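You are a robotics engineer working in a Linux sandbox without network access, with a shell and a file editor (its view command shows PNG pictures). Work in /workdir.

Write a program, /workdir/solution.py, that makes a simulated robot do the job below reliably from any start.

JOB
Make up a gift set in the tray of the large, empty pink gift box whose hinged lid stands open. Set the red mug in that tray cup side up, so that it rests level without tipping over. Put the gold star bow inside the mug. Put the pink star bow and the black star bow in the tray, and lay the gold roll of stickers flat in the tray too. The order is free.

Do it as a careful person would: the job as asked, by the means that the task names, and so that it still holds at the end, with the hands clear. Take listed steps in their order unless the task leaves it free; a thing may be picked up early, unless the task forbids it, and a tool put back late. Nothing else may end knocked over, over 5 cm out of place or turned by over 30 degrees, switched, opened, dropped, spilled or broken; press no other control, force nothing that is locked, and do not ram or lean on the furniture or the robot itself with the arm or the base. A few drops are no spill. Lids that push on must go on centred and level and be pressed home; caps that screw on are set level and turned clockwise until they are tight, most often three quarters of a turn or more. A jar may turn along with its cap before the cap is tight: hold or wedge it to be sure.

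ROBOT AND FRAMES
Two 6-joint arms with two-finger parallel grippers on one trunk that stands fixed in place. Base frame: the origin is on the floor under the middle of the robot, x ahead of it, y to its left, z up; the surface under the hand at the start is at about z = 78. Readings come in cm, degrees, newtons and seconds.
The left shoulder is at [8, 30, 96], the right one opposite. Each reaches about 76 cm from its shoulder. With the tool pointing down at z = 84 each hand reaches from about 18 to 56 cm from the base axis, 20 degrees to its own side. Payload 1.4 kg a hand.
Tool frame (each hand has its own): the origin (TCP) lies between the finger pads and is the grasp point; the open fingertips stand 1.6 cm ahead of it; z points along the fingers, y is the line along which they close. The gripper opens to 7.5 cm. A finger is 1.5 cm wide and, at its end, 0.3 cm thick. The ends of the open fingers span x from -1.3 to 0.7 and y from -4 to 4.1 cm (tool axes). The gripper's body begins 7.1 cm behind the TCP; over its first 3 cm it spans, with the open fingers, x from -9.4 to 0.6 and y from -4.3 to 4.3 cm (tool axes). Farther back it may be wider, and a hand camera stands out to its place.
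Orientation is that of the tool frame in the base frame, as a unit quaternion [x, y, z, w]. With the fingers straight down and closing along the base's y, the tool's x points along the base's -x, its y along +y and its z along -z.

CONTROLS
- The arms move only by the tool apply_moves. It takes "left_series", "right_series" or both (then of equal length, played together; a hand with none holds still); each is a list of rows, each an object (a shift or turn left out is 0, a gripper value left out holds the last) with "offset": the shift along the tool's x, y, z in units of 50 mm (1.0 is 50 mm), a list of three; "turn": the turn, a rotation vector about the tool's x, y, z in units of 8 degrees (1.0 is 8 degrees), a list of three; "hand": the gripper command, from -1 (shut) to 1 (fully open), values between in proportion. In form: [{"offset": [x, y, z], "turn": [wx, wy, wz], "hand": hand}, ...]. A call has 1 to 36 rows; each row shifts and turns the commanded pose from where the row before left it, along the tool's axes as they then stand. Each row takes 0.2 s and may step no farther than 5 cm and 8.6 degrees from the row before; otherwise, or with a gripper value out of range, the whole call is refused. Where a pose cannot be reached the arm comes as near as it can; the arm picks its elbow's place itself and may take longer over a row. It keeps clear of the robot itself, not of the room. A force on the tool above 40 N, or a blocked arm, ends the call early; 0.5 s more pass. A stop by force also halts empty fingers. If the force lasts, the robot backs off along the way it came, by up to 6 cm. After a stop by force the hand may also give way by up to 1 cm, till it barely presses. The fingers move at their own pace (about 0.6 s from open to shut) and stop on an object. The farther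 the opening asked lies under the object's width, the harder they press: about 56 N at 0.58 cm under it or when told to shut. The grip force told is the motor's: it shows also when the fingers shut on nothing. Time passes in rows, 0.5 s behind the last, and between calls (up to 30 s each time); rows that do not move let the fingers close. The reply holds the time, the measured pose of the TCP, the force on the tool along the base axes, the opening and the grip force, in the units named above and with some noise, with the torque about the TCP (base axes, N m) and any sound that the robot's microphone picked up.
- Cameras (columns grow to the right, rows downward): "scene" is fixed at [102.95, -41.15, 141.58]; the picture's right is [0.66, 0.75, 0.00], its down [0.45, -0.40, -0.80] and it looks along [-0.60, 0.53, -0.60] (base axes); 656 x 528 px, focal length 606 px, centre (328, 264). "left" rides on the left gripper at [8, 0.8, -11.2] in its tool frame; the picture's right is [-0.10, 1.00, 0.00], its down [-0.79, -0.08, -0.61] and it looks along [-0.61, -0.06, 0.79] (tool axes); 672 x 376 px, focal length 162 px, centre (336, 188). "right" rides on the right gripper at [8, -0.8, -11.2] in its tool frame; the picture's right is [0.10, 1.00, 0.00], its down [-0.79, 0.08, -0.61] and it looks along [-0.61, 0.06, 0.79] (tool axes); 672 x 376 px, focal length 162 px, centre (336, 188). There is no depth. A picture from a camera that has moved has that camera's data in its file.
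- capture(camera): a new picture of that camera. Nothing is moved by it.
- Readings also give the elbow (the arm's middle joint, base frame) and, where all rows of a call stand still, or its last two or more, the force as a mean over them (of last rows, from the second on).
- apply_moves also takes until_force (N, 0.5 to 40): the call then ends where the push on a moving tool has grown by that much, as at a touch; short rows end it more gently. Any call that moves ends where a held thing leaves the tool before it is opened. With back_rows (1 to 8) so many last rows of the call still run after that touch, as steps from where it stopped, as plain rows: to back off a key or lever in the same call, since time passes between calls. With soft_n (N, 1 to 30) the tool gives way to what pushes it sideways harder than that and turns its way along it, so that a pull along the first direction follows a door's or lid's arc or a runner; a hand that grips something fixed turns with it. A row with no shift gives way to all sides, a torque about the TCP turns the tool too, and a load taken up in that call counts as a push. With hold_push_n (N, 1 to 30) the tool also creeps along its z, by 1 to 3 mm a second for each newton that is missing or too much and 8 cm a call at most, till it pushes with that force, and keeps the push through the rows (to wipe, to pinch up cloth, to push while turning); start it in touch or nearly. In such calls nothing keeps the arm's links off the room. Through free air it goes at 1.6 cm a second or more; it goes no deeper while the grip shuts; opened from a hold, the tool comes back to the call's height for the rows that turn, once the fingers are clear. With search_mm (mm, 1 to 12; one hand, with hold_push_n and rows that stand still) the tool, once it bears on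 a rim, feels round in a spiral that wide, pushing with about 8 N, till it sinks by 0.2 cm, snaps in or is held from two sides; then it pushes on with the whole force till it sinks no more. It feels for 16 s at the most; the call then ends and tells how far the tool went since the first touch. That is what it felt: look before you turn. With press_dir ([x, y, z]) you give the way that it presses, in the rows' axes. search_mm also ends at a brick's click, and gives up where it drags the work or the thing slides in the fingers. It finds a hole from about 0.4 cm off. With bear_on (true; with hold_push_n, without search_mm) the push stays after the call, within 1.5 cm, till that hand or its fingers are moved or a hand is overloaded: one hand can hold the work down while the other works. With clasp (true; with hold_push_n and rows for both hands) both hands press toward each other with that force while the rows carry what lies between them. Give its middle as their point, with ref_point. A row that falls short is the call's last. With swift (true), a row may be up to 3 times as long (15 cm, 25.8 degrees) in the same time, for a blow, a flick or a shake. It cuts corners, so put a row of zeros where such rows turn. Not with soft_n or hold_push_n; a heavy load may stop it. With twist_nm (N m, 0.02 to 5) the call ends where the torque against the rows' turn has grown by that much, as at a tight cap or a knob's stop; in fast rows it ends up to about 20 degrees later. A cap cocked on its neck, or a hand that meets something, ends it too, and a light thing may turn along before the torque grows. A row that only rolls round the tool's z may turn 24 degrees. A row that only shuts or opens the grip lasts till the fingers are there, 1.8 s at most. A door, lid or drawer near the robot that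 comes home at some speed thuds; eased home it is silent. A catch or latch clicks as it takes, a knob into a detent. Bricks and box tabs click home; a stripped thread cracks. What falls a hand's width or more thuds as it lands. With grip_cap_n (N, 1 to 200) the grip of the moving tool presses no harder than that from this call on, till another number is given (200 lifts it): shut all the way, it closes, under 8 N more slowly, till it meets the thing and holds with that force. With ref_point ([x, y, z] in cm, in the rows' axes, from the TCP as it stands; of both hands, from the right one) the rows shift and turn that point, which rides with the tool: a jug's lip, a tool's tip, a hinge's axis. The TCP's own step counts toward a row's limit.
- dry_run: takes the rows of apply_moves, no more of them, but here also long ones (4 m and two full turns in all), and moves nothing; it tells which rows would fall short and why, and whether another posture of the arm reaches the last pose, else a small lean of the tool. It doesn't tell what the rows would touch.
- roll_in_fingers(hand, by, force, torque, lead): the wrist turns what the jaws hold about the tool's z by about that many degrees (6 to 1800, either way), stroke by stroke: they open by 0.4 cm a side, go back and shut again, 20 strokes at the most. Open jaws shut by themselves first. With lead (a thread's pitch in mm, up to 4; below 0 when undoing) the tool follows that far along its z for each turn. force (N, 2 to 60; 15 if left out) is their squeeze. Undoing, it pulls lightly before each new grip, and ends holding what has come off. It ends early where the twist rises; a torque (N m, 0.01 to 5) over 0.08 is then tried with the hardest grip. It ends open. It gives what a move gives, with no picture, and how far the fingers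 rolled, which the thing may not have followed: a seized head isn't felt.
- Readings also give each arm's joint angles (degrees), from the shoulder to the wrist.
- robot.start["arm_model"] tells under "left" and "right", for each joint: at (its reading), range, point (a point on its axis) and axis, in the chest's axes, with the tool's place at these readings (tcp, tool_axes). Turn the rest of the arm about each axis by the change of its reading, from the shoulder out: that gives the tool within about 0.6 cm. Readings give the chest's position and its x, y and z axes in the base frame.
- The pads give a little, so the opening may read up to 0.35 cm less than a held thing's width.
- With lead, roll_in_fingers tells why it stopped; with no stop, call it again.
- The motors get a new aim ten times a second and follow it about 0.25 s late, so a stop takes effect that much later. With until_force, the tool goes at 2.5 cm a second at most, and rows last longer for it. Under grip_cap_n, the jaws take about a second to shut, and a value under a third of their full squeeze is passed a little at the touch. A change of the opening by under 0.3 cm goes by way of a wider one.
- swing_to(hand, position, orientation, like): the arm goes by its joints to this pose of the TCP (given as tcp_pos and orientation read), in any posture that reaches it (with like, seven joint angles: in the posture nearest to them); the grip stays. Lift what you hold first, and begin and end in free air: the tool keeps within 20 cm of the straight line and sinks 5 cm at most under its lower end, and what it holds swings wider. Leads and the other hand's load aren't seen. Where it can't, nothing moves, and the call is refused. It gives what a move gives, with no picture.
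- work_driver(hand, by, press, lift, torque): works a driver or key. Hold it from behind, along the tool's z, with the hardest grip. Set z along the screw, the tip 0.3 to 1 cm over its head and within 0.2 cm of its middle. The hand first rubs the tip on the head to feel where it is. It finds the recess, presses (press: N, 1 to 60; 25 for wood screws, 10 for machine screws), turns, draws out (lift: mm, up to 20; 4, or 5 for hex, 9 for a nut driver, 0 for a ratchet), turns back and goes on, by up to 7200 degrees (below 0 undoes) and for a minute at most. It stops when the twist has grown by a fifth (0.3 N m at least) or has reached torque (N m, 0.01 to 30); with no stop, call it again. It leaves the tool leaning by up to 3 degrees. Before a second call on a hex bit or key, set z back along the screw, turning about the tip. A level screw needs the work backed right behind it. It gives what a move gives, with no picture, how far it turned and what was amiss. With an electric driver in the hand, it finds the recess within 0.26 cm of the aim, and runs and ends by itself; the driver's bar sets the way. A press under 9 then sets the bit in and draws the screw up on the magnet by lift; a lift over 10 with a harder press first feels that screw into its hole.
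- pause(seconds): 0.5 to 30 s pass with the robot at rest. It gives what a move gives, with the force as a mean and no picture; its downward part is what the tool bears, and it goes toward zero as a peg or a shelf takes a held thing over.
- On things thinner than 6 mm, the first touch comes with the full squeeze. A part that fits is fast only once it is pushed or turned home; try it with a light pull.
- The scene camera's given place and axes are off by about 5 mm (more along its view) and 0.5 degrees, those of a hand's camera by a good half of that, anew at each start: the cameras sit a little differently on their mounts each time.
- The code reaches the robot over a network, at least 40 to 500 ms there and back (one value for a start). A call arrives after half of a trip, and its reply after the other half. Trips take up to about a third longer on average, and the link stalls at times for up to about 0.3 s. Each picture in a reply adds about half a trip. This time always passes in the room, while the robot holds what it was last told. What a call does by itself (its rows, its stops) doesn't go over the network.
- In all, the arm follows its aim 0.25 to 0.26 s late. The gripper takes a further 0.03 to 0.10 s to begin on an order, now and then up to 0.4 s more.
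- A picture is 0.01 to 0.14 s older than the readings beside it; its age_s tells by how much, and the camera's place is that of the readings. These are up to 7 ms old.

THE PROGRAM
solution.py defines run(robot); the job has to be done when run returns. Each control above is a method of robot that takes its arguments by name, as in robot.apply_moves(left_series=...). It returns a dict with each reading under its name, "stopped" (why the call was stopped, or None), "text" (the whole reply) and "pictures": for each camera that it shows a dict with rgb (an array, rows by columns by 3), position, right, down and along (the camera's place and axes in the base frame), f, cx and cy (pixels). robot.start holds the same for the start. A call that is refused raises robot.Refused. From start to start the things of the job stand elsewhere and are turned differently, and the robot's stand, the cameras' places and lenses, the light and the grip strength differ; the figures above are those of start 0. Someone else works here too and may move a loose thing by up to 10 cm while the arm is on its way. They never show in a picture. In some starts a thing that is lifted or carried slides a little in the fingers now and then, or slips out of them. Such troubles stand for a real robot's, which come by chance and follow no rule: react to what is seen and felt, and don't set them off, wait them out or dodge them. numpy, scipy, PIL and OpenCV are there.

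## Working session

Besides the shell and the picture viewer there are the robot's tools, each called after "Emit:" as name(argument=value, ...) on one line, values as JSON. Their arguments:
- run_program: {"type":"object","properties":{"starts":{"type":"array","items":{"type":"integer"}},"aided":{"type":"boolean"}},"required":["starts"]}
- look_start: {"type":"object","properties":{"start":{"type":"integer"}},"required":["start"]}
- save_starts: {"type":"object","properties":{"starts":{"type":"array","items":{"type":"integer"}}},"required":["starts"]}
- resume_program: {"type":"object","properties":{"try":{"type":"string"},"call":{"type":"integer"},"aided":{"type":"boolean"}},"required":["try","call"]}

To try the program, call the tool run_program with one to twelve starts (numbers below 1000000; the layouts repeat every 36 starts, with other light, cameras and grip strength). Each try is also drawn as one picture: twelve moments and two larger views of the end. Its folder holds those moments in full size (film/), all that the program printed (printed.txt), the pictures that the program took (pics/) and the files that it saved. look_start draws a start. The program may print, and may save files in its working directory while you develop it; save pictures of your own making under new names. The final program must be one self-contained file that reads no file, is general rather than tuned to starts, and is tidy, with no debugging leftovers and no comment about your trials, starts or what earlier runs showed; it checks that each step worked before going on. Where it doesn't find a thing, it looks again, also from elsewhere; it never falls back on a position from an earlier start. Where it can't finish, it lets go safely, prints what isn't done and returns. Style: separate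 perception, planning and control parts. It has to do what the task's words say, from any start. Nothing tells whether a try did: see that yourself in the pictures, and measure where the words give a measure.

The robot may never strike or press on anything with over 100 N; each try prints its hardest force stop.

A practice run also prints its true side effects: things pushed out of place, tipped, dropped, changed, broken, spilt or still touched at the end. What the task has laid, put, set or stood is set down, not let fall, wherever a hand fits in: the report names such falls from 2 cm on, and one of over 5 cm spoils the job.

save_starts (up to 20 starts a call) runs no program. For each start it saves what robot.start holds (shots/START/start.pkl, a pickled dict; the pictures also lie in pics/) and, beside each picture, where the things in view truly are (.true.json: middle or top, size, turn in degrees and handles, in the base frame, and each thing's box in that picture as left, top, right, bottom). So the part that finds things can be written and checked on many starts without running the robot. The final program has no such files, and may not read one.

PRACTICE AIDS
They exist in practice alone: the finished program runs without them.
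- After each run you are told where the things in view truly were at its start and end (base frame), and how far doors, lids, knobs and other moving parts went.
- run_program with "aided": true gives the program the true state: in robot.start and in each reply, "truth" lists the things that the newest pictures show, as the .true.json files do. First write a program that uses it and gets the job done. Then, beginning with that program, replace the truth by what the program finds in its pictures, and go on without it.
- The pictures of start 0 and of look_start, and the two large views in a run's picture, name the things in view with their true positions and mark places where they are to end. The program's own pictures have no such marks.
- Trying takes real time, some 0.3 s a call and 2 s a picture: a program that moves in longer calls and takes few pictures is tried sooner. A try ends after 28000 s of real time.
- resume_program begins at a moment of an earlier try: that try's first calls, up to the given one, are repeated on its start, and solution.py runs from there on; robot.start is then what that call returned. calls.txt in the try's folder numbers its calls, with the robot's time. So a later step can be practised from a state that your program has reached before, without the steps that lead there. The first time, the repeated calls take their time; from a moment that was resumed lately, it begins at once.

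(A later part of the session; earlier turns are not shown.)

```bash
cd /workdir && sed -n 1,400p src/p3_planning.py
```

```text
# ======================================================================================
# Planning
# ======================================================================================

@dataclass(frozen=True)
class Handling:
    """How the fingers take a thing."""
    tip_height: float   # of the fingertips over the thing's foot
    approach: float     # opening on the way down
    widths: tuple       # openings that tell that it is held
    release: float      # opening to let go
    force: float
    slant: float        # how far off level it may be set down


HANDLING = {
    MUG: Handling(7.0, 3.2, (0.15, 1.8), 2.4, 200.0, 0.0),
    ROLL: Handling(0.9, FULL_OPENING, (5.7, 6.8), FULL_OPENING, 30.0, 15.0),
    **{bow: Handling(0.4, FULL_OPENING, (4.2, 5.5), 6.0, 25.0, 30.0) for bow in BOWS},
}
FINGERTIPS = np.array([[-0.9, 0.0, 1.6], [0.6, 0.0, 1.6]])
TILTS = np.array([-15.0, 0, 10, 20, 25, 30, 35, 40, 45, 50, 55, 60, 65, 70, 75])
YAWS = np.array([-90.0, -60, -40, -20, 0, 20, 40, 60, 90])
TRAVEL_Z = 91.5
TRAIL = 2.5   # by which the hand may hang under its aim while it rises or draws back
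MUG_SLANT = 9.0   # from which the mug rights itself, if it has swung in the fingers and cannot be set down level
STOP_COST = 1.5
ROOMY = 8.0
# Heights over the tray's floor at which a small thing may be let go where the hand cannot get lower, and their costs.
DROPS, DROP_COSTS = (0.0, 1.0, 1.65, 3.0), (0.0, 0.9, 2.2, 16.0)


@dataclass
class Grip:
    """A thing in the fingers."""
    name: str
    side: str
    pose: Pose   # of the thing, in the tool frame
    rim: int     # which side of the mug is pinched

    def spheres(self):
        kind = KINDS[self.name]
        rings = [at_height((kind.radius - 0.9) * RIM[::9], z) for z in np.arange(0.9, kind.height, 3.8)]
        return np.column_stack([self.pose.outward(np.vstack(rings)), np.full(8 * len(rings), 0.9)])


@dataclass
class Move:
    """One hand takes one thing to a place in the tray, on the table or over the mug."""
    name: str
    side: str
    axes: np.ndarray   # of the tool as it takes the thing
    rim: int
    goal: str
    wish: Pose         # of the thing as it is set down
    cost: float


# ---- Room and reach ------------------------------------------------------------------

def room(world, points, ignore=()):
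    """The distance from points to the nearest thing, wall or part of the robot's stand, up to ROOMY."""
    posts = POSTS + [(pose.p, KINDS[name].radius, pose.p[2] + KINDS[name].height)
                     for name, pose in world.things.items() if name not in ignore]
    if MUG in world.things and "handle" not in ignore:
        bearings = world.handle_bearings()
        bearings = bearings[np.unique(np.linspace(0, len(bearings) - 1, 8).astype(int))]
        on_handle = world.things[MUG].outward(handle_points(bearings)[:, :4].reshape(-1, 3))
        posts += [(point, 0.6, point[2] + 0.6) for point in on_handle]
    if world.fallen and MUG not in ignore:
        radius = KINDS[MUG].radius
        posts += [(middle, radius, middle[2] + radius) for middle in world.fallen.outward(np.outer((2.0, 7.5), UP))]
    flat = points.reshape(-1, 3)
    x, y, z = np.ascontiguousarray(flat.T, np.float32)
    distance = np.full(len(flat), ROOMY)

    def near(low, high):
        low, high = np.float32(low - ROOMY), np.float32(high + ROOMY)
        return np.flatnonzero((z < high[2]) & (x > low[0]) & (x < high[0]) & (y > low[1]) & (y < high[1]))

    for frame, half in world.slabs():
        extent = np.abs(frame.R) @ half
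        index = near(frame.p - extent, frame.p + extent)
        distance[index] = np.minimum(distance[index], slab_distance(flat[index], frame, half))
    for foot, radius, top in posts:
        index = near(foot - radius, at_height(foot + radius, top))
        distance[index] = np.minimum(distance[index], post_distance(flat[index], foot, radius, top))
    return distance.reshape(points.shape[:-1])


def clearance(world, poses, spheres, ignore=()):
    """The least gap round spheres that ride on the tool. The table counts for those behind the fingers."""
    centres = poses.outward(spheres[:, :3])
    gap = room(world, centres, ignore)
    gap = np.where(spheres[:, 2] < -5.0, np.minimum(gap, centres[..., 2] - TABLE_Z - 0.3), gap)
    return (gap - spheres[:, 3]).min(-1)


def gap_cost(gap):
    return np.where(gap < 0.1, np.inf, 3.0 * ramp(gap, 2.2, 0.4) ** 2 + 20.0 * ramp(gap, 0.5, 0.1))


def reach_cost(calibration, poses):
    joints, spare = inverse_kinematics(calibration.side, calibration.read(poses))
    margin = joint_margin(joints)
    cost = 1.5 * ramp(spare, 3.2, 0.6) ** 2 + 5.0 * ramp(spare, 0.8, LEAST_SPARE) + ramp(margin, 10.0, 0.0) ** 2
    return np.where((spare < LEAST_SPARE) | (margin < 0.0), np.inf, cost)


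# ---- Poses at a thing ----------------------------------------------------------------

def rim_sides(name):
    return np.array([1, -1] if name == MUG else [0])


def rim_depths():
    """For each of TILTS, how deep the fingers can straddle the mug's wall before the inner one meets the rim."""
    z = np.linspace(FINGER[0, 0], -4.0, 57)
    edges = np.vstack([np.column_stack([np.interp(-z, -FINGER[:, 0], FINGER[:, k]), 0 * z, z]) for k in (1, 2)])
    ahead, _, height = np.moveaxis(tool_axes(0.0, TILTS) @ (edges - GRIP_POINT).T, 1, 0)
    return np.where(np.abs(ahead) > 2.6, height - height.min(1, keepdims=True), np.inf).min(1)


RIM_DEPTHS = rim_depths()
SHALLOWNESS = (np.maximum(2.2 - RIM_DEPTHS, 0.0) / 1.1) ** 3


def tip_height(name, axes):
    """Of the fingertips over the foot of a thing that they hold."""
    if name != MUG:
        return HANDLING[name].tip_height
    tilt = np.degrees(np.arctan2(-axes[..., 2, 0], -axes[..., 2, 2]))
    return np.maximum(HANDLING[MUG].tip_height, KINDS[MUG].height - np.interp(tilt, TILTS, RIM_DEPTHS))


def grasp_pose(name, foot, axes, rim):
    """The tool with these axes about a thing that stands on `foot`; the mug is pinched at its rim."""
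    beside = (KINDS[MUG].radius - MUG_WALL / 2) * np.asarray(rim)[..., None] * axes[..., 1]
    height = foot[..., 2] + tip_height(name, axes) - (axes[..., 2, :] @ FINGERTIPS.T).min(-1)
    return Pose(at_height(foot + beside - axes @ GRIP_POINT, height), axes)


def first_grip(name, side, tool, pose, rim):
    """The grip on a thing that stands at `pose`, once the pads have squared it between them."""
    held = Pose(tool.p, tool_axes(*tool_angles(tool.R)[:2])).inverse() @ pose
    held.p[1] = -rim * (KINDS[MUG].radius - MUG_WALL / 2)
    return Grip(name, side, held, rim)


def setting_pose(world, grip, foot, axes):
    """The tool with these axes where the held thing's foot is at `foot`, or as low as the ground allows."""
    kind = KINDS[grip.name]
    lowest = (np.vstack([grip.pose.outward(kind.radius * RIM), FINGERTIPS]) @ axes[2]).min()
    height = max(foot[2] - axes[2] @ grip.pose.p, world.on_ground(foot)[2] - lowest)
    return Pose(at_height(foot - axes @ grip.pose.outward(UP * min(kind.height / 2, 1.5)), height), axes)


def levelled(axes, grip):
    """The nearest axes of the tool at which the held thing is upright."""
    up = axes @ grip.pose.R[:, 2]
    return from_vector(unit(np.cross(up, UP)) * np.degrees(np.arccos(np.clip(up[2], -1, 1)))) @ axes


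def hover(name, pose):
    """Straight over a grasp, with the fingertips just clear of the thing's top."""
    return pose.shifted(np.multiply.outer(KINDS[name].height - tip_height(name, pose.R) + 1.3, UP))


def above(world, calibration, name, poses, feet):
    """Where the tool comes down from: high enough to look, and to lift a thing over the tray's wall.

    Near the end of the arm's reach, that is a little closer to the shoulder for small things.
    """
    rise = np.where(world.in_tray(feet) & (feet[..., 2] < TABLE_Z + 2), BOX_HEIGHT + 1.8, 3.0)
    tops = Pose(at_height(poses.p, np.maximum(poses.p[..., 2] + rise, TRAVEL_Z)), poses.R)
    if name == MUG:
        return tops
    joints, spare = inverse_kinematics(calibration.side, calibration.read(tops))
    pull = np.clip(3.0 - spare, 0.0, 0.3 * (tops.p[..., 2] - poses.p[..., 2]))
    return tops.shifted(-pull[..., None] * heading(joints[..., 0]))


def rate_poses(world, calibration, name, feet, opening, ignore):
    """The cost of having the tool at a thing on each of `feet`, indexed [foot, yaw, tilt, rim side].

    The tool's yaw is counted from the arm's own bearing to the thing.
    """
    side, rims = calibration.side, rim_sides(name)
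    cost = np.full((len(feet), len(YAWS), len(TILTS), len(rims)), np.inf)
    farthest = 52.0 + 26.0 * np.sin(np.radians(TILTS)) * np.cos(np.radians(YAWS[:, None])) + 3.0 * (name == MUG)
    index = np.nonzero((apart(feet, SWING_AXIS[side])[:, None, None, None] < farthest[..., None]) & (cost > 0))
    feet, yaw, tilt = feet[index[0]], YAWS[index[1]], TILTS[index[2]]
    poses = grasp_pose(name, feet, tool_axes(bearing(feet - SWING_AXIS[side]) + yaw, tilt), rims[index[3]])
    total = ((tilt - 20) / 40) ** 2 + 0.6 * (yaw / 60) ** 2
    if name == MUG:
        total += np.where(world.in_tray(feet), 4.0, 1.5) * SHALLOWNESS[index[2]]
    tops = above(world, calibration, name, poses, feet)
    total += np.maximum(reach_cost(calibration, poses), reach_cost(calibration, tops))
    alive = np.isfinite(total)
    total[alive] += gap_cost(clearance(world, poses[alive], gripper_spheres(opening), ignore))
    alive = np.isfinite(total) & ~world.in_tray(feet) & (feet[:, 2] < TABLE_Z + 2)
    if name != MUG and alive.any():
        swept = grid((-1.0, 0.5), np.linspace(-1, 1, 17) * (FULL_OPENING / 2 + 0.4), (1.4,))
        swept = swept[np.abs(swept[:, 1]) > KINDS[name].radius]
        total[alive] += 2.0 * world.clutter_at(poses[alive].outward(swept)).mean(-1)
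    cost[index] = total
    return cost


def grasp_cost(world, calibration, name, pose):
    gap = clearance(world, pose, gripper_spheres(HANDLING[name].approach), (name,))
    return reach_cost(calibration, pose) + gap_cost(gap)


def option_axes(side, foot, yaw, tilt):
    """The tool's axes for indices of `rate_poses`."""
    return tool_axes(bearing(foot - SWING_AXIS[side]) + YAWS[yaw], TILTS[tilt])


def slanted(name, held):
    """The costs of holding a thing at each tilt, if it need not stay quite level."""
    slant = np.abs(TILTS - TILTS[:, None]) / (HANDLING[name].slant + 1.0)
    return (held[:, :, None] + np.where(slant > 1, np.inf, slant ** 2)[..., None]).min(1)


def only(shape, *index):
    """Costs that allow just one choice."""
    costs = np.full(shape, np.inf)
    costs[index] = 0.0
    return costs


class Places:
    """The ways in which one hand can take a thing from each of several spots, or set it down there.

    Costs of its standing are indexed [spot, turn] and costs of its being held [turn, tilt, rim side];
    the turn of a held thing counts from the tool's yaw. Only the mug, with its handle, has more than one turn.
    """

    def __init__(self, world, calibration, name, spots, goal=None):
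        self.name, self.side, self.spots = name, calibration.side, spots
        self.turns = np.arange(len(RIM) if name == MUG else 1)
        self.yaws = self.turn_of(bearing(spots - SWING_AXIS[self.side])[:, None] + YAWS)
        self.standing = np.zeros((len(spots), len(self.turns)))
        self.holding = np.zeros((len(self.turns), 1, len(rim_sides(name))))
        if goal is None:
            self.cost = rate_poses(world, calibration, name, spots, HANDLING[name].approach, (name,))
            axes = tool_axes(bearing(spots[0] - SWING_AXIS[self.side]) + YAWS[:, None], TILTS)
            for missed in world.missed_axes(name):
                self.cost += 5.0 * ramp((axes * missed).sum((-2, -1)), 2.5, 3.0)[..., None]
            return
        ignore = (name, MUG, "handle") if MUG in (name, goal) else (name,)
        self.cost = rate_poses(world, calibration, name, spots, HANDLING[name].release, ignore)
        if goal != MUG:
            gap = room(world, spots + UP, ignore) - KINDS[name].radius
            drop = np.interp(spots[:, 2] - world.on_ground(spots)[:, 2], DROPS, DROP_COSTS)
            self.standing += (gap_cost(gap - 0.2) + drop)[:, None]
        if name == MUG:
            handles = bearing(RIM)[:, None] + world.handle_bearings()
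            gaps = room(world, spots[:, None, None] + handle_points(bearing(RIM))[:, [2, 3, 5]], ignore).min(-1)
            self.standing += gap_cost(gaps[:, self.turn_of(handles)].min(-1) - 1.0)
            from_pinch = np.abs(wrap(handles[..., None] - 90.0 * rim_sides(name))).min(1)
            self.holding += np.where(from_pinch < 50.0, np.inf, 0.0)[:, None] if goal == TABLE else 0.0

    def turn_of(self, degrees):
        return np.rint(np.asarray(degrees) * len(RIM) / 360.0).astype(int) % len(self.turns)

    def to_hand(self, standing):
        """The least costs of being held, given those of standing here."""
        turns = (self.turns + self.yaws[..., None]) % len(self.turns)
        ways = np.take_along_axis((standing + self.standing)[:, None], turns, 2)
        return (ways[..., None, None] + self.cost[:, :, None]).min((0, 1))

    def from_hand(self, held):
        """The least costs of standing here, given those of being held."""
        ways = held[(self.turns - self.yaws[..., None]) % len(self.turns)]
        return (ways + self.cost[:, :, None]).min((1, 3, 4)) + self.standing

    def hand_spheres(self, spot):
        """The room that the hand takes at these spots, in its best pose there."""
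        yaw, tilt, rim = np.unravel_index(self.cost[spot].reshape(len(spot), -1).argmin(1), self.cost.shape[1:])
        feet, spheres = self.spots[spot], gripper_spheres(HANDLING[self.name].release)
        poses = grasp_pose(self.name, feet, option_axes(self.side, feet, yaw, tilt), rim_sides(self.name)[rim])
        return np.dstack([poses.outward(spheres[:, :3]), np.tile(spheres[:, 3], (len(spot), 1))])


# ---- Choosing moves ------------------------------------------------------------------

def goal_spots(world, name, goal):
    """Places for a thing's foot: over the mug's mouth, on the tray's floor or on bare table."""
    radius = KINDS[name].radius
    if goal == MUG:
        return world.things[MUG].outward(UP * (KINDS[MUG].height + 0.5))[None]
    if goal == TRAY:
        limits = BOX_HALF - BOX_WALL - radius - 0.9
        spots = grid(*(np.linspace(-limit, limit, int(limit / 0.7) + 1) for limit in limits))
        spots = world.box.outward(at_height(spots, TRAY_FLOOR))
        far = from_shoulders(spots) > 57.0
        return np.vstack([spots] + [spots[far] + drop * UP for drop in DROPS[1:] if name != MUG])
    spots = at_height(grid(np.arange(24.0, 66.0, 3.0), np.arange(-51.0, 52.0, 3.0)), TABLE_Z)
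    size = 2 * int((radius + 2.0) / CELL) + 1
    near = cv2.dilate(world.clutter, cv2.getStructuringElement(cv2.MORPH_ELLIPSE, (size, size)))
    free = (world.clutter_at(spots, near) < 0.3) & world.surely_table(spots) & ~world.in_tray(spots)
    return spots[free & (room(world, spots + UP, (name,)) > radius + 2.0)]


class Routes:
    """The best ways of bringing a thing to each spot where it may end.

    A way is one move, or more with stops on the table, where the hand or the grip changes.
    """

    def __init__(self, world, calibrations, name, stop_cost):
        self.name, self.thing = name, world.things[name]
        self.goal = MUG if name == GOLD_BOW else TRAY
        spots, stops = goal_spots(world, name, self.goal), goal_spots(world, name, TABLE)
        self.picks = [Places(world, calibration, name, self.thing.p[None]) for calibration in calibrations]
        self.ends = [Places(world, calibration, name, spots, self.goal) for calibration in calibrations]
        start = only(self.picks[0].standing.shape, 0, self.picks[0].turn_of(bearing(self.thing.R[:, 0])))
        held = [slanted(name, pick.to_hand(start)) for pick in self.picks]
        totals = [self._arrive(self.ends, held).min(-1)]
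        if len(stops) and totals[0].min() > 0.5 + stop_cost:
            self.halts = [Places(world, calibration, name, stops, TABLE) for calibration in calibrations]
            self.first_stop = self._arrive(self.halts, held).min(0)
            for _ in range(2):
                standing = self._arrive(self.halts, held).min(0) + stop_cost
                held = [slanted(name, halt.to_hand(standing) + halt.holding) for halt in self.halts]
                totals.append(self._arrive(self.ends, held).min(-1))
        totals = np.vstack(totals)
        order = np.argsort(totals.min(0))[:300]
        self.index = order[np.isfinite(totals.min(0)[order])]
        self.spots, self.costs = spots[self.index], totals.min(0)[self.index]
        self.stops, self.hands = np.divmod(totals.argmin(0)[self.index], len(calibrations))

    @staticmethod
    def _arrive(places, held):
        return np.array([place.from_hand(costs) for place, costs in zip(places, held)])

    def hand_spheres(self):
        return np.array([end.hand_spheres(self.index) for end in self.ends])[self.hands, np.arange(len(self.index))]

    def first_move(self, choice):
        """The move that begins the way to one of the spots."""
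        name, goal, places = self.name, self.goal, self.ends
        ahead = only(places[0].standing.shape, self.index[choice])
        for _ in range(self.stops[choice]):
            held = [slanted(name, place.to_hand(ahead)) + halt.holding for place, halt in zip(places, self.halts)]
            goal, places, ahead = TABLE, self.halts, self._arrive(self.halts, held).min(0)
        if goal == TABLE:
            ahead = only(ahead.shape, *np.unravel_index((self.first_stop + ahead).argmin(), ahead.shape))
        spot, facing = np.unravel_index(ahead.argmin(), ahead.shape)
        now = self.picks[0].turn_of(bearing(self.thing.R[:, 0]))
        costs = np.array([pick.cost[0] + slanted(name, place.to_hand(ahead))[(now - pick.yaws[0]) % len(pick.turns)]
                          for pick, place in zip(self.picks, places)])
        hand, yaw, tilt, rim = np.unravel_index(costs.argmin(), costs.shape)
        side = self.picks[hand].side
        return Move(name, side, option_axes(side, self.thing.p, yaw, tilt), rim_sides(name)[rim], goal,
                    Pose(places[hand].spots[spot], turn(2, bearing(RIM[facing]))), self.costs[choice])


def share_tray(routes):
    """Gives each thing, in the order of their coming, a spot of its own; returns the move for the first."""
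    chosen, totals = np.zeros((1, 0), int), np.zeros(1)
    for count, route in enumerate(routes):
        hands = route.hand_spheres()
        cost = totals[:, None] + route.costs + 0.05 * route.costs ** 2
        for k, other in enumerate(routes[:count]):
            kind, taken = KINDS[other.name], np.unique(chosen[:, k])
            crowding = np.zeros((len(other.spots), len(route.spots)))
            for index, foot in zip(taken, other.spots[taken]):
                between = apart(foot, route.spots) - KINDS[route.name].radius - kind.radius - 0.5
                beside = post_distance(hands[..., :3], foot, kind.radius, TABLE_Z + TRAY_FLOOR + kind.height)
                crowding[index] = gap_cost(np.minimum(between, (beside - hands[..., 3]).min(1) - 0.3))
            cost += np.minimum(crowding, 60.0)[chosen[:, k]]
        best = np.argsort(cost, axis=None)[:20000]
        earlier, spot = np.unravel_index(best, cost.shape)
        chosen, totals = np.column_stack([chosen[earlier], spot]), cost.ravel()[best]
    return routes[0].first_move(chosen[0, 0])


def hemmed_in(world, calibrations, name):
    """Whether a thing would be much easier to take with the others gone."""
    foot, opening = world.things[name].p[None], HANDLING[name].approach
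    now, alone = (min(rate_poses(world, calibration, name, foot, opening, ignore).min() for calibration in calibrations)
                  for ignore in ((name,), (*KINDS, "handle") if name != MUG else tuple(KINDS)))
    return now > alone + 2.0


def plan_move(world, calibrations):
    """The next move, with the things taken in their order as far as they can be moved well; or None."""
    names, routes = [name for name in world.undone() if name in world.things], []
    for name in sorted(names, key=lambda name: hemmed_in(world, calibrations, name)):
        if name == GOLD_BOW and (routes or MUG not in world.things):
            continue
        route = Routes(world, calibrations, name, STOP_COST * 3 ** world.stops_made[name])
        if len(route.spots) and name == GOLD_BOW:
            return route.first_move(0)
        if len(route.spots):
```

```bash
cd /workdir && sed -n 400,660p src/p3_planning.py; cat x_topple_tray.py; cat rs.sh
```

```text
        if len(route.spots):
            routes.append(route)
    return share_tray(routes) if routes else None


def plan_landing(world, calibration, grip, tool, goal, wish):
    """The foot's place and the tool's pose for setting down what is held, near the pose `wish`; or None."""
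    name, spots = grip.name, goal_spots(world, grip.name, goal)
    if goal != MUG and wish is not None:
        spots = np.vstack([wish.p, spots])
    if not len(spots):
        return None
    places = Places(world, calibration, name, spots, goal)
    level = levelled(tool.R, grip)
    level_yaw, level_tilt, _ = tool_angles(level)
    yaws = bearing(spots - SWING_AXIS[places.side])[:, None] + YAWS
    facing = bearing(level @ grip.pose.R[:, 0]) - level_yaw + yaws
    cost = np.take_along_axis(places.standing, places.turn_of(facing), 1)
    if wish is None:
        cost += 0.1 * apart(spots, tool.p)[:, None]
    else:
        cost += 2.0 * length(spots - wish.p)[:, None]
        if name == MUG and goal == TABLE:
            cost += (wrap(facing - bearing(wish.R[:, 0])) / 15.0) ** 2
    if name == MUG:
        tilts = np.clip(level_tilt, TILTS - 2.5, TILTS + 2.5)
        slants = np.where(np.abs(tilts - level_tilt) > MUG_SLANT, np.inf, np.abs(tilts - level_tilt))
    else:
        tilts = TILTS
        slants = slanted(name, only((1, len(TILTS), 1), 0, np.abs(TILTS - level_tilt).argmin()))[0, :, 0]
    cost = cost[..., None] + slants + places.cost[..., list(rim_sides(name)).index(grip.rim)]
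    spot, yaw, tilt = np.unravel_index(cost.argmin(), cost.shape)
    if not np.isfinite(cost[spot, yaw, tilt]):
        return None
    return spots[spot], setting_pose(world, grip, spots[spot], tool_axes(yaws[spot, yaw], tilts[tilt]))


# ---- Standing the mug up again -------------------------------------------------------

BRINGING_COST = 6.0


@dataclass
class Rescue:
    """One hand pinches the fallen mug: at its rim to swing it up, or right across it to bring it round for that."""
    side: str
    hold: Pose         # of the tool, in the mug's frame
    rim: int           # 0 for a pinch right across
    twist: float       # by which the mug is turned about the upright on the way
    draw: np.ndarray   # by which it is drawn over the ground
    cost: float


def swung_up(mug, twist, draw, shares):
    """The poses of the fallen mug at these shares of its way up, about the edge of its foot."""
    radius = KINDS[MUG].radius
    axes = turn(2, bearing(mug.R[:, 2]) + twist * shares) @ turn(1, 90.0 * (1.0 - shares))
    return Pose(mug.outward((radius, 0.0, 0.0)) + draw * shares[:, None] - radius * axes[..., 0], axes)


def brought_round(mug, twist, draw, shares):
    """The poses of the fallen mug at these shares of its way to another place; it is lifted by the height of `draw`."""
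    along, lifted = ramp(shares, 0.25, 0.75), ramp(np.abs(shares - 0.5), 0.5, 0.25)
    axes = turn(2, twist * along ** 2) @ mug.R
    middles = mug.outward(GLAZE_MIDDLE * UP) + draw * np.column_stack([along, along, lifted])
    return Pose(middles - GLAZE_MIDDLE * axes[..., 2], axes)


def before_pinch(mug, hold, at_rim):
    """The tool's poses on its way to the fallen mug: high up, and just outside its mouth or over its wall."""
    near = mug @ (hover(MUG, hold).shifted(0.7 * UP) if at_rim else hold.shifted(4.5 * unit(at_height(hold.p, 0.0))))
    return Pose(at_height(near.p, np.maximum(near.p[..., 2] + 3.0, TRAVEL_Z)), near.R), near


def pinch_cost(world, calibration, poses, at_rim):
    gap = clearance(world, poses, gripper_spheres(HANDLING[MUG].approach if at_rim else FULL_OPENING), (MUG,))
    return reach_cost(calibration, poses) + gap_cost(gap)


def approach_cost(world, calibration, holds, at_rim):
    stages = (world.fallen @ holds, *before_pinch(world.fallen, holds, at_rim))
    return np.max([pinch_cost(world, calibration, poses, at_rim) for poses in stages], 0)


def plan_righting(world, calibration):
    """The best way for one hand to stand the mug up; its cost is infinite if there is none."""
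    pinch, tilt, rim = grid(np.arange(80, 281, 10), np.arange(len(TILTS)), rim_sides(MUG)).astype(int).T
    holds = grasp_pose(MUG, np.zeros(3), tool_axes(pinch - 90.0 * rim, TILTS[tilt]), rim)
    cost = approach_cost(world, calibration, holds, True)
    cost += 6.0 * SHALLOWNESS[tilt] + 20.0 * (np.abs(wrap(pinch[:, None] - world.handle_bearings())).min(1) < 50.0)
    index = np.argsort(cost)[:80]
    twist, far = grid(np.arange(-90.0, 91.0, 30.0), (0.0, 8.0)).T
    draw = np.outer(far, world.fallen.R[:, 2])
    mugs = swung_up(world.fallen, twist[:, None], draw[:, None], np.linspace(0.2, 1.0, 5))
    gap = room(world, mugs.p[:, -1] + UP, (MUG,)) - KINDS[MUG].radius
    cost = (cost[index, None] + pinch_cost(world, calibration, mugs @ holds[index, None, None], True).max(-1)
            + np.minimum(gap_cost(gap), 30.0) + (twist / 60) ** 2 + 0.3 * far)
    hold, way = np.unravel_index(cost.argmin(), cost.shape)
    return Rescue(calibration.side, holds[index[hold]], rim[index[hold]], twist[way], draw[way], cost[hold, way])


def wide_pinches():
    """Tool poses across the lying mug, in its frame, and their costs.

    The mug is a little wider than the jaws, so the fingertips stay short of its widest place.
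    """
    height, flip, lean, tilt = grid((2.5, GLAZE_MIDDLE), (0.0, 180.0), np.arange(-45.0, 46.0, 15.0), TILTS).T
    axes = turn(0, flip) @ tool_axes(lean, 90.0 + tilt)
    tips = (axes @ FINGERTIPS[(tilt >= 0).astype(int), :, None])[..., 0]
    holds = Pose(at_height(-unit(axes[:, :2, 2]), height) - tips, axes)
    return holds, (lean / 20) ** 2 + (tilt / 50) ** 2 + 0.5 * (GLAZE_MIDDLE - height)


def plan_bringing(world, calibration, calibrations):
    """The best way for one hand to bring the mug to where it can be stood up; its cost is infinite if there is none.

    It slides over the table, and is lifted only to get out of the tray.
    """
    mug, kind = world.fallen, KINDS[MUG]
    holds, cost = wide_pinches()
    cost += approach_cost(world, calibration, holds, False)
    index, boxed_in = np.argsort(cost)[:12], world.in_tray(mug.p)
    twist, far, aside = grid(np.arange(-120.0, 121.0, 20.0), (6.0, 12.0, 18.0), (-45.0, 0.0, 45.0)).T
    toward = heading(bearing(SWING_AXIS[calibration.side] - mug.p) + aside)
    draw = (far[:, None] + BOX_HALF[0] * boxed_in) * toward + (BOX_HEIGHT + TRAIL + 1.0) * boxed_in * UP
    mugs = brought_round(mug, twist[:, None], draw[:, None], np.linspace(0.0, 1.0, 13))
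    outline = mugs.outward(np.vstack([grid([0.0], (-kind.radius, kind.radius), np.linspace(0.0, kind.height, 3)),
                                      handle_points(bearing(RIM[world.handle.argmax()]))[3]]))
    gap = room(world, outline, (MUG,)).min(-1)
    swept = world.clutter_at(outline) * (apart(outline, mug.outward(GLAZE_MIDDLE * UP)) > 8.0)
    cost = (cost[index, None] + pinch_cost(world, calibration, mugs @ holds[index, None, None], False).max(-1)
            + gap_cost(gap.min(-1) + max(1.0 - gap[0, 0], 0.0)) + gap_cost(gap[:, -1]) + 20.0 * swept.mean((1, 2))
            + (twist / 90) ** 2 + 0.05 * far + BRINGING_COST)
    after, best, least = copy(world), 0, np.inf
    for way in np.argsort(cost.min(0)):
        if cost[:, way].min() >= least:
            break
        after.fallen = mugs[way, -1]
        once_more = 1.5 * BRINGING_COST + ((from_shoulders(after.fallen.p) - 45.0) / 7.0) ** 2
        total = cost[:, way].min() + min(once_more, *(plan_righting(after, other).cost for other in calibrations))
        if total < least:
            best, least = way, total
    return Rescue(calibration.side, holds[index[cost[:, best].argmin()]], 0, twist[best], draw[best], least)


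def plan_rescue(world, calibrations):
    """The next step in standing the fallen mug up; its cost is infinite if there is none."""
    plans = [plan_righting(world, calibration) for calibration in calibrations]
    if min(plan.cost for plan in plans) > 1.5 * BRINGING_COST:
        plans += [plan_bringing(world, calibration, calibrations) for calibration in calibrations]
    return min(plans, key=lambda plan: plan.cost)


# ---- Ways through the air ------------------------------------------------------------

def within_reach(side, poses):
    """The poses, drawn toward the shoulder as far as is needed to reach them."""
    for _ in range(3):
        joints, spare = inverse_kinematics(side, poses)
        poses = poses.shifted(heading(joints[..., 0]) * np.minimum(spare - LEAST_SPARE - 0.01, 0.0)[..., None])
    return poses


def round_shoulder(calibration, start, goal, shares):
    """Poses on a swing round the shoulder, on which a hand that is not banked stays so."""
    axis, ends = SWING_AXIS[calibration.side], []
    for pose in (start, goal):
        swing, (yaw, tilt, bank) = bearing(pose.p - axis), tool_angles(pose.R)
        ends.append([swing, apart(pose.p, axis), pose.p[2], wrap(yaw - swing), tilt, bank])
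    swing, radius, z, yaw, tilt, bank = (ends[0] + shares[:, None] * np.subtract(ends[1], ends[0])).T
    return Pose(at_height(axis + radius[:, None] * heading(swing), z), tool_axes(swing + yaw, tilt, bank))


def by_joints(calibration, start, goal, shares):
    """Poses on a way on which all joints turn evenly, which keeps the wrist of a banked hand within its range."""
    first, last = (inverse_kinematics(calibration.side, calibration.read(pose))[0] for pose in (start, goal))
    joints = first + shares[:, None] * (last - first)
    axes = wrist_axes(joints)
    return calibration.true(Pose(arm_points(calibration.side, joints)[:, -1] - axes @ WRIST_IN_TOOL, axes))


def plan_travel(world, calibration, start, goal, spheres):
    """A way from one raised pose to another that swings round the shoulder and rises as it must; or None.

    It keeps its distance also where the hand hangs under it, and all the more the farther it is from its ends.
    """
    side, progress = calibration.side, np.linspace(0.0, 1.0, 61)
    banked = world.held is None and max(abs(tool_angles(pose.R)[2]) for pose in (start, goal)) > 30.0
    best, best_cost = None, np.inf
    for way, height, ease, pull in product((round_shoulder, by_joints) if banked else (round_shoulder,),
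                                           (0.0, 95.0, 98.0, 101.0), (0.1, 0.35), (0.0, 6.0, -6.0)):
        middle = np.minimum(ramp(progress, 0.0, ease), ramp(progress, 1.0, 1.0 - ease))
        along = ramp(progress, 0.1, 0.9) if height and ease < 0.2 else progress
        path = way(calibration, start, goal, along)
        path = path.shifted(np.outer(middle * np.maximum(height - path.p[:, 2], 0.0), UP)
                            - pull * np.sin(np.pi * along)[:, None] * heading(bearing(path.p - SWING_AXIS[side])))
        read = within_reach(side, calibration.read(path))
        path, margin = Pose(read.p + calibration.shift, path.R), joint_margin(inverse_kinematics(side, read)[0])
        if margin.min() < min(0.0, margin[0], margin[-1]) - 4.0:
            continue
        gap, low = (clearance(world, path.shifted(-drop * UP), spheres, (world.held,)) for drop in (0.0, TRAIL))
        if gap.min() < min(0.5, gap[0] - 0.1, gap[-1] - 0.1):
            continue
        gap = np.minimum(gap, low)
        wanted = np.minimum(gap[0] + 0.3 * apart(path.p, start.p), gap[-1] + 0.3 * apart(path.p, goal.p))
        cost = (10.0 * (np.minimum(wanted, 2.0) - gap).max() + 10.0 * (ramp(gap, 3.0, 0.0) ** 2).mean()
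                + np.minimum(reach_cost(calibration, path[4:-4]), 20.0).mean()
                + 0.02 * length(np.diff(path.p, axis=0)).sum())
        if cost < best_cost:
            best, best_cost = path, cost
    return best


def plan_journey(world, calibration, start, goal, spheres):
    """One free way to a raised pose, or two by way of a pose high in front of the shoulder; or none."""
    path = plan_travel(world, calibration, start, goal, spheres)
    if path is not None:
        return [path]
    via = raised_pose(calibration.side, 0.0, 36.0, 0.0, tool_angles(start.R)[1]).shifted(4.0 * UP)
    paths = [plan_travel(world, calibration, *ends, spheres) for ends in ((start, via), (via, goal))]
    return [] if any(path is None for path in paths) else paths


def outward(side, swing):
    """A swing counted away from the robot's middle, as a bearing."""
    return swing if side == "left" else -swing


def raised_pose(side, swing, radius, yaw, tilt):
    """The hand well over all things, at a bearing and a distance from its shoulder."""
    return Pose(at_height(SWING_AXIS[side] + radius * heading(swing), 97.0), tool_axes(swing + yaw, tilt))


def plan_viewpoint(world, calibration, point, most_slant):
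    """The cost and the pose of having the hand's camera look down on a point.

    For a far point the hand is rolled, so that the long side of the picture reaches back under it.
    """
    swing = bearing(point - SWING_AXIS[calibration.side])
    ahead, z, yaw, tilt, roll = grid(np.arange(-24.0, 1.0, 2.0), np.arange(92.0, 117.0, 4.0), YAWS, TILTS,
                                     (-90.0, 0.0, 90.0)).T
    axes = tool_axes(swing + yaw, tilt) @ turn(2, roll)
    places = point + ahead[:, None] * heading(swing) - axes @ calibration.mount.p
    poses = Pose(at_height(places, z), axes)
    eyes = poses @ calibration.mount
    sight = point - eyes.p
    right, down, along = np.einsum("nij,ni->jn", eyes.R, sight)
    in_view = (np.abs(right) < 1.55 * along) & (np.abs(down + 0.58 * along) < 0.33 * along)
    slant = np.degrees(np.arctan2(length(sight[:, :2]), -sight[:, 2]))
    cost = (slant / 12) ** 2 + ((sight[:, 2] + 22.0) / 10) ** 2 + (right / np.maximum(along, 1.0)) ** 2
    cost[~in_view | (slant > most_slant)] = np.inf
    cost += reach_cost(calibration, poses) + 0.5 * (yaw / 60) ** 2 + np.abs(roll) / 90
    alive = np.isfinite(cost)
    if alive.any():
        cost[alive] += gap_cost(clearance(world, poses[alive], gripper_spheres(FULL_OPENING)) - 2.0)
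    return cost.min(), poses[cost.argmin()]

# experiment: the mug is dropped, tilted, once on its way
_job = {}
_init = Job.__init__
def _init2(job, robot):
    _init(job, robot); _job.clear(); _job['j'] = job; _job['rng'] = np.random.default_rng(int(robot.start['pictures']['scene']['rgb'][::37, ::41].sum()))
    _job['done'] = False
Job.__init__ = _init2
_follow0 = Arm.follow
def _follow1(arm, path, pace):
    job, rng = _job['j'], _job['rng']; g = job.grip
    if g is None or g.name != MUG or _job['done']: return _follow0(arm, path, pace)
    feet = (path @ g.pose).p
    if not job.world.in_tray(feet[-1]): return _follow0(arm, path, pace)
    _job['done'] = True
    k = len(feet)
    if k > 1: _follow0(arm, path[:k], pace)
    for _ in range(200):
        pose = Pose(at_height(arm.pose.p + rng.uniform(-3, 3, 3), 95.0), from_vector(40.0 * heading(rng.uniform(0, 360))) @ arm.pose.R)
        if reach_cost(arm.calibration, pose) < 3 and clearance(job.world, pose, gripper_spheres(3.0), (MUG,)) > 1 and job.world.in_tray((pose @ g.pose).p, 5.0): arm.go(pose); break
    log('PRINT INJECT', arm.pose.p)
    arm._call([{'hand': 2 * 3.0 / 7.5 - 1}, {}, {}, {}])
    arm._call([{'hand': -1.0}], grip_cap_n=200.0); arm._call([{}] * 4)
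    arm.bears_mug = False
    arm.aim, arm.command, arm.adrift = arm.read, arm._command_for(arm.read), True
    arm._anchor()
    raise Setback('injected drop')
Arm.follow = _follow1
# rescue summary: rs.sh 054 712 776 ...
r=$1; shift; for s in "$@"; do echo "== $s"; awk '/INJECT|left the tool|slipped out/{f=1} f' runs/${r}_start$s/log.txt | awk '/truth/{if (match($0,/mug\[[^]]*\](tilt[0-9]+ yaw[-0-9.]+)?/)) t=substr($0,RSTART,RLENGTH)} /^(PICK|PRINT|GOLD|SEARCH|Trace|INSPECT)/{if ($1=="PICK"||$1=="SEARCH"||$1=="INSPECT") print $0, t; else print}' | grep -v "injected" | sed -E 's/ +/ /g; s/\[ /[/g; s/\. /  /g; s/\.\]/]/g; s/ +/ /g; s/hold \[[^]]*\] //' | cut -c1-150 | uniq | head -${N:-14}; done
```

```bash
cd /workdir && cat replay.py; cat src/dev.py; ls runs/055_start923 runs/055_start923/pics | head -80
```

```text
import pickle, sys, numpy as np, json, glob
from load import load
from PIL import Image
S=load(9); np.set_printoptions(suppress=True,linewidth=200,precision=2)
def states(run):
    d=glob.glob(f'runs/{run}*')[0]
    return d, pickle.load(open(d+'/states.pkl','rb'))
def build(blob):
    s=pickle.loads(blob); W=S.World(); P=lambda d: S.Pose(d['p'],d['R'])
    W.box=s['box'] and P(s['box']); W.things={k:P(v) for k,v in s['things'].items()}; W.handle=s['handle']; W.held=s['held']; W.bow_let_go=s['bow_let_go']; W.bow_seen_in_mug=s['bow_seen']
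    W.fallen=s.get('fallen') and P(s['fallen']); W.mug_left_at=s.get('left_at')
    if s.get('clutter') is not None: W.clutter=s['clutter'].astype(np.float32)/255
    else: W.clutter[:]=0
    A={}
    for side,a in s['arms'].items():
        arm=S.Arm.__new__(S.Arm); arm.side=side; arm.read=P(a['read']); arm.command=arm.read; arm.opening=a['opening']; arm.told_mount=P(a['told'])
        arm.calibration=S.Calibration(side,P(a['mount']),a['twist'],a['shift'],a['known']); arm.mount_fitted=a['fitted']; A[side]=arm
    grip=s['grip'] and P(s['grip'])
    return W,A,grip
def at(run,n,after=True):
    d,st=states(run)
    for e in st:
        if e[0]==n: return d,e,build(e[3] if after else e[2])
def pic_file(d,n,side):
    st=pickle.load(open(d+'/states.pkl','rb'))
    if n==0: return f'{d}/pics/000_{side}.png'
    k=[e[0] for e in st if e[0]>0].index(n)
    return [f for f in sorted(glob.glob(f'{d}/pics/*.png'),key=lambda f:int(f.split('/')[-1].split('_')[0])) if '/000_' not in f][k]
def picture(d,n,side):
    f=pic_file(d,n,side); c=json.load(open(f[:-4]+'.json'))
    c['rgb']=np.array(Image.open(f).convert('RGB')); return c


# ---------------- development logging (not part of the final program) ----------------
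import builtins, pickle, time, traceback
np.set_printoptions(suppress=True, linewidth=220, precision=2)
_log = None
_truth = {}
def log(*a): builtins.print(*a, file=_log, flush=True)
def print(*a): builtins.print(*a); log('PRINT', *a)
class _Robot:
    def __init__(s, r): s.r = r; s.start = r.start; s.Refused = r.Refused; s.n = 0; s.t = 0; s.truth = r.start.get('truth'); s.last = r.start
    def apply_moves(s, **k):
        s.n += 1; r = s.r.apply_moves(**k); s.t = r.get('t'); s.last = r; return r
    def pause(s, **k):
        s.n += 1; r = s.r.pause(**k); s.t = r.get('t'); s.last = r; return r
    def swing_to(s, **k):
        try: r = s.r.swing_to(**k)
        except s.Refused as e: s.n += 1; log(f'  [{s.n}] ANCHOR refused {e}'); raise
        s.n += 1; key = k['hand'] + '_tcp_pos'; d = np.subtract(r[key], s.last[key])
        if length(d) > 0.6 or r['stopped']: log(f'  [{s.n}] ANCHOR moved {d}', r['stopped'])
        s.t = r.get('t'); s.last = r; return r
    def capture(s, **k):
        s.n += 1; r = s.r.capture(**k); s.truth = r.get('truth'); return r
    def __getattr__(s, k): return getattr(s.r, k)
def _wrap(cls, name, before=None, after=None):
    f = getattr(cls, name)
    def g(self, *a, **k):
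        x = before(self, *a, **k) if before else None
        try: r = f(self, *a, **k)
        except Setback:
            if after and name == '_call': after(self, None, x, *a, **k)
            raise
        if after: after(self, r, x, *a, **k)
        return r
    setattr(cls, name, g)
def _called(arm, r, x, rows, **k):
    R = arm.robot.last; side = arm.side
    extra = [key for key in R if 'reach' in key or 'sound' in key or 'heard' in key]
    log(f"  [{arm.robot.n}] t{arm.robot.t} {side[0]} rows {len(rows)} at {arm.pose.p} {tool_angles(arm.pose.R).round()} lag {arm.read.p - x.p} {(inverse_kinematics(side, arm.read)[0] - inverse_kinematics(side, x)[0]).round(1)} F {np.round(R[side + '_ft_force'])} w {arm.opening} g {R[side + '_grasp_force']}", R['stopped'] or '', *[(e, R[e]) for e in extra])
def _ended(kind):
    def f(arm, r, n, target, *a, **k): log(f'  {kind} {arm.robot.n - n} err {target.p - arm.pose.p} rot {length(to_vector(target.R.T @ arm.pose.R)):.1f}')
    return f
_wrap(Arm, 'settle', lambda arm, *a, **k: arm.robot.n, _ended('settled'))
_wrap(Arm, 'lower', lambda arm, *a, **k: arm.robot.n, _ended('lowered'))
_wrap(Arm, '_call', lambda arm, *a, **k: arm.aim, _called)
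def _state(job): return pickle.dumps(dict(box=None if job.world.box is None else vars(job.world.box), things={k: vars(v) for k, v in job.world.things.items()},
    handle=job.world.handle, held=job.world.held, fallen=job.world.fallen and vars(job.world.fallen), left_at=job.world.mug_left_at, bow_let_go=job.world.bow_let_go, bow_seen=job.world.bow_seen_in_mug, clutter=(job.world.clutter*255).astype(np.uint8), grip=job.grip and vars(job.grip.pose),
    arms={s: dict(read=vars(a.read), opening=a.opening, told=vars(a.told_mount), mount=vars(a.calibration.mount), fitted=a.mount_fitted, twist=a.calibration.twist, shift=a.calibration.shift, known=a.calibration.known) for s, a in job.arms.items()}))
_states = []
def _looked(job, r, x, arm=None, *a, **k):
    side = arm.side if isinstance(arm, Arm) else 'scene'
    T = job.robot.truth
    _states.append((job.robot.n, side, x, _state(job), T)); pickle.dump(_states, open('states.pkl', 'wb'))
    W = job.world; o = f"LOOK [{job.robot.n}] {side} {r}"
    if side != 'scene': o += f" twist {arm.calibration.twist.round(1)} shift {arm.calibration.shift}"
    if job.grip: o += f" grip {job.grip.pose.p} up {(arm.pose.R @ job.grip.pose.R[:, 2]) if side != 'scene' else ''}"
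    o += ' | ' + ' '.join(f"{n[:6]}{p.p[:2].round(1)}" for n, p in W.things.items()) + f" h{len(W.handle_bearings())}"
    if W.fallen: o += f" FALLEN {W.fallen.outward(4.75 * UP).round(1)} {bearing(W.fallen.R[:, 2]):.0f} {W.handle_bearings()}"
    log(o)
    if T and W.box is not None:
        b = [t for t in T if t['name'] == 'large magnetic gift box']
        if b: _truth['box'] = Pose(at_height(np.array(b[0]['centre']), 78.0), turn(2, b[0]['yaw'] + 90))
        X = W.box @ _truth['box'].inverse() if 'box' in _truth else Pose(np.zeros(3), np.eye(3))
        o = '     truth'
        for t in T:
            if t['name'] in ('mug', 'star bow', 'seal sticker roll'):
                c = np.array(t['centre'], float)
                if t['name'] == 'mug': c -= 1.9 * heading(t['yaw'])
                c = X.outward(c); o += f" {t['name'][:4]}{c.round(1)}" + (f"tilt{t.get('tilt')} yaw{t['yaw']}" if t.get('tilt') else '')
                if side != 'scene' and length(c - arm.pose.p) < 9: o += f"<tool {arm.pose.inward(c).round(1)}>"
        log(o)
_wrap(Job, 'look', lambda job, *a, **k: _state(job), _looked)
_wrap(Job, 'look_from_afar', lambda job, *a, **k: _state(job), _looked)
_wrap(Job, 'pick', lambda job, arm, m: log(f"PICK {m.name} {m.side} {tool_angles(m.axes).round()} rim {m.rim} -> {m.goal} {m.wish.p} cost {m.cost:.1f}"))
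_wrap(Job, 'set_down', lambda job, arm, goal, wish: log(f"SET {goal} {wish and wish.p}"))
_pr = plan_rescue
def plan_rescue(world, calibrations):
    p = _pr(world, calibrations)
    log(f"PICK rescue {p.side} hold {p.hold.p} rim {p.rim} twist {p.twist} draw {p.draw} cost {p.cost:.1f} tool {tool_angles((world.fallen @ p.hold).R).round()}")
    return p
_gim = gold_in_mug
def gold_in_mug(view, mug):
    g = _gim(view, mug)
    if g is not None or apart(view.eye.p, mug.p) < 9: log('GOLD', g, round(float(apart(view.eye.p, mug.p)), 1))
    return g
for _n in ('search', 'inspect', 'recover', 'look_into_mug'): _wrap(Job, _n, lambda job, _n=_n: log(_n.upper(), job.world.missing(), job.world.unseen))
_run = run
def run(robot):
    global _log
    _log = open('log.txt', 'w'); t0 = time.process_time()
    try: _run(_Robot(robot))
    except Exception:
        log(traceback.format_exc()); builtins.print(traceback.format_exc()[-600:])
    log('cpu', time.process_time() - t0)
runs/055_start923:
calls.txt
film
film.png
log.txt
pics
printed.txt
solution.py
states.pkl

runs/055_start923/pics:
000_left.json
000_left.png
000_right.json
000_right.png
000_scene.json
000_scene.png
006_scene.json
006_scene.png
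010_left.json
010_left.png
013_left.json
013_left.png
026_left.json
026_left.png
028_left.json
028_left.png
040_left.json
040_left.png
041_scene.json
041_scene.png
045_left.json
045_left.png
055_right.json
055_right.png
057_right.json
057_right.png
072_right.json
072_right.png
084_right.json
084_right.png
085_scene.json
085_scene.png
090_right.json
090_right.png
092_right.json
092_right.png
109_right.json
109_right.png
119_right.json
119_right.png
120_scene.json
120_scene.png
127_left.json
127_left.png
129_left.json
129_left.png
131_scene.json
131_scene.png
138_right.json
138_right.png
140_right.json
140_right.png
155_right.json
155_right.png
165_right.json
165_right.png
166_scene.json
166_scene.png
173_left.json
173_left.png
175_left.json
175_left.png
187_left.json
187_left.png
197_scene.json
197_scene.png
200_scene.json
200_scene.png
205_scene.json
```

```bash
cd /workdir && N=30 ./rs.sh 055 907 923; cat t_fall4.py
```

```text
== 907
PRINT INJECT [64.1 6.47 96.16]
SEARCH ['red mug'] {'pink star bow'} mug[70.4 -9 82.2]tilt68 yaw-132.0
SEARCH [] set() mug[70.4 -9 82.2]tilt68 yaw-132.0
INSPECT [] set() mug[70.4 -9 82.2]tilt68 yaw-132.0
GOLD False 6.2
SEARCH ['gold star bow'] set() mug[70.4 -9 82.2]tilt68 yaw-132.0
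GOLD False 6.0
SEARCH ['gold star bow'] set() mug[70.4 -9 82.2]tilt68 yaw-132.0
GOLD None 8.6
SEARCH ['gold star bow'] set() mug[70.4 -9 82.2]tilt68 yaw-132.0
GOLD None 8.4
SEARCH ['gold star bow'] set() mug[70.4 -9 82.2]tilt68 yaw-132.0
GOLD None 8.4
PRINT Not done: gold star bow
== 923
PRINT INJECT [63.02 6.25 94.52]
SEARCH ['red mug'] set() mug[62.6 -7.9 82.2]tilt70 yaw-164.0
SEARCH [] set() mug[62.6 -7.9 82.2]tilt70 yaw-164.0
INSPECT [] set() mug[62.6 -7.9 82.2]tilt70 yaw-164.0
GOLD None 4.2
PRINT The gift set is made up.
# false alarms of the fallen-mug check on logged views with an upright, handled mug
from replay import *
import os
from multiprocessing import Pool
def work(run):
    d,st=states(run); out=[]; handled=None
    for n,side,b,a,T in st:
        W,A,g=build(b); W2,A2,_=build(a)
        if W.held==S.MUG: handled=True
        if not handled or W.held==S.MUG or W.box is None or n==0: continue
        m=[t for t in (T or []) if t['name']=='mug']
        if m and m[0].get('tilt',0)>20: continue
        if side!='scene' and not A2[side].calibration.known: continue
        v=S.View(picture(d,n,side))
        if side!='scene':
            v.eye=A2[side].pose@A2[side].calibration.mount; v.block_gripper(A2[side].pose,A2[side].opening,2)
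            if g is not None and W.held: v.paint(v.blocked,(A2[side].pose@g).outward(S.body_points(W.held)),6)
        else:
            for s,arm in A.items(): v.block_arm(s,arm.pose,arm.opening)
        v.screen_slabs(W.slabs())
        known=W.things.get(S.MUG)
        if known is None: continue
        grounds=W.on_ground(S.CELLS[::2,::2].reshape(-1,3)); near=S.apart(grounds,known.p)<8
        if side!='scene': near&=S.apart(grounds,v.eye.p)<S.CLOSE_RANGE
        doubt=(side!='scene')*0.8
        ly,stn=(S.fit_glaze(v,grounds[near],w,doubt)[1] for w in (True,False))
        out.append((run,n,side,round(float(ly),2),round(float(stn),2)))
    return out
if __name__=='__main__':
    runs=[r.split('/')[1] for p in sys.argv[1:] for r in sorted(glob.glob(f'runs/{p}*')) if os.path.exists(r+'/states.pkl')]
    R=sum(Pool(3).map(work,runs,1),[])
    print(len(R),'views; alarms',sum(r[3]>max(.65,r[4]+.2) for r in R))
    for r in sorted(R,key=lambda r:-(r[3]-max(.65,r[4]+.2)))[:12]: print(*r)
```

```bash
cd /workdir && for s in 907 923; do echo == $s; awk '/INJECT/{f=1} f' runs/055_start$s/log.txt | grep -E "^(LOOK|SEARCH|INSPECT|GOLD|PRINT)" | sed -E 's/twist.*\|/|/; s/ +/ /g' | cut -c1-170 | head -24; done; cat mont.py
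```

```text
== 907
PRINT INJECT [64.1 6.47 96.16]
PRINT Setback: injected drop
LOOK [184] scene None | gold r[ 69.9 -19.6] pink s[68.9 -7.5] black [ 62.2 -19.4] h3
SEARCH ['red mug'] {'pink star bow'}
LOOK [187] scene None | gold r[ 69.9 -19.6] pink s[68.9 -7.5] black [ 62.2 -19.4] h3
LOOK [192] scene None | gold r[ 69.9 -19.6] pink s[68.9 -7.5] black [ 62.2 -19.4] h3
LOOK [197] left True | gold r[ 69.9 -19.6] pink s[68.9 -7.5] black [ 62.2 -19.4] h3
LOOK [200] left True | gold r[ 69.9 -19.6] pink s[68.9 -7.5] black [ 62.2 -19.4] h3
LOOK [203] left True | gold r[ 69.9 -19.6] pink s[68.9 -7.5] black [ 62.2 -19.4] h3
LOOK [206] left True | gold r[ 69.9 -19.6] pink s[68.9 -7.5] black [ 62.2 -19.4] h3
LOOK [209] left True | gold r[ 69.9 -19.6] pink s[68.9 -7.5] black [ 62.2 -19.4] h3
LOOK [212] left True | gold r[ 69.9 -19.6] pink s[68.9 -7.5] black [ 62.2 -19.4] h3
LOOK [217] right False | gold r[ 69.9 -19.6] pink s[68.9 -7.5] black [ 62.2 -19.4] h3
LOOK [220] right True | gold r[ 69.9 -19.6] pink s[68.9 -7.5] black [ 62.2 -19.4] h3
LOOK [223] right True | gold r[ 69.9 -19.6] pink s[68.9 -7.5] black [ 62.2 -19.4] h3
LOOK [226] right True | gold r[ 69.4 -19.3] pink s[68.9 -7.5] black [ 62.2 -19.4] red mu[71. -8.3] h4
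SEARCH [] set()
LOOK [229] scene None | gold r[ 69.4 -19.3] pink s[68.9 -7.5] black [ 62.2 -19.4] red mu[71. -8.3] h4
INSPECT [] set()
LOOK_INTO_MUG [] set()
GOLD False 6.2
LOOK [232] right True | gold r[ 69.4 -19.3] pink s[68.9 -7.5] black [ 62.2 -19.4] red mu[71. -8.3] h4
LOOK [235] scene None | gold r[ 69.4 -19.3] pink s[68.9 -7.5] black [ 62.2 -19.4] red mu[71. -8.3] h4
SEARCH ['gold star bow'] set()
== 923
PRINT INJECT [63.02 6.25 94.52]
PRINT Setback: injected drop
LOOK [169] scene None | gold r[ 69.3 -12.1] pink s[60.4 -9.8] black [ 59.4 -18.3] h2
SEARCH ['red mug'] set()
LOOK [172] scene None | gold r[ 69.3 -12.1] pink s[60.4 -9.8] black [ 59.4 -18.3] h2
LOOK [177] scene None | gold r[ 69.3 -12.1] pink s[57. -9.7] black [ 59.4 -18.3] h2
LOOK [182] left True | gold r[ 69.3 -12.1] pink s[57. -9.7] black [ 59.4 -18.3] h2
LOOK [185] left True | gold r[ 69.3 -12.1] pink s[57. -9.7] black [ 59.4 -18.3] h2
LOOK [188] left True | gold r[ 69.3 -12.1] pink s[57. -9.7] black [ 59.4 -18.3] h2
LOOK [191] left True | gold r[ 69.3 -12.1] pink s[57. -9.7] black [ 59.4 -18.3] red mu[ 65. -12.6] h4
SEARCH [] set()
LOOK [194] scene None | gold r[ 69.3 -12.1] pink s[57. -9.7] black [ 59.4 -18.3] red mu[ 65. -12.6] h4
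INSPECT [] set()
LOOK_INTO_MUG [] set()
GOLD None 4.2
LOOK [199] right True | gold r[ 69.3 -12.1] pink s[57. -9.7] black [ 59.2 -18.3] red mu[ 65. -12.6] h4
LOOK [204] scene None | gold r[ 69.3 -12.1] pink s[57. -9.7] black [ 59.2 -18.3] red mu[ 65. -12.6] h4
PRINT The gift set is made up.
import sys, cv2, numpy as np
def mont(files, out, cols=3, scale=1.0, labels=None):
    ims=[]
    for i,f in enumerate(files):
        im=cv2.imread(f) if isinstance(f,str) else f.copy()
        if scale!=1: im=cv2.resize(im,None,fx=scale,fy=scale,interpolation=cv2.INTER_AREA if scale<1 else cv2.INTER_CUBIC)
        if labels: cv2.putText(im,str(labels[i]),(5,20),0,0.7,(0,255,0),2)
        ims.append(im)
    h=max(i.shape[0] for i in ims); w=max(i.shape[1] for i in ims)
    rows=(len(ims)+cols-1)//cols
    M=np.zeros((rows*h,cols*w,3),np.uint8)
    for k,im in enumerate(ims):
        r,c=divmod(k,cols); M[r*h:r*h+im.shape[0],c*w:c*w+im.shape[1]]=im
    cv2.imwrite(out,M)
```

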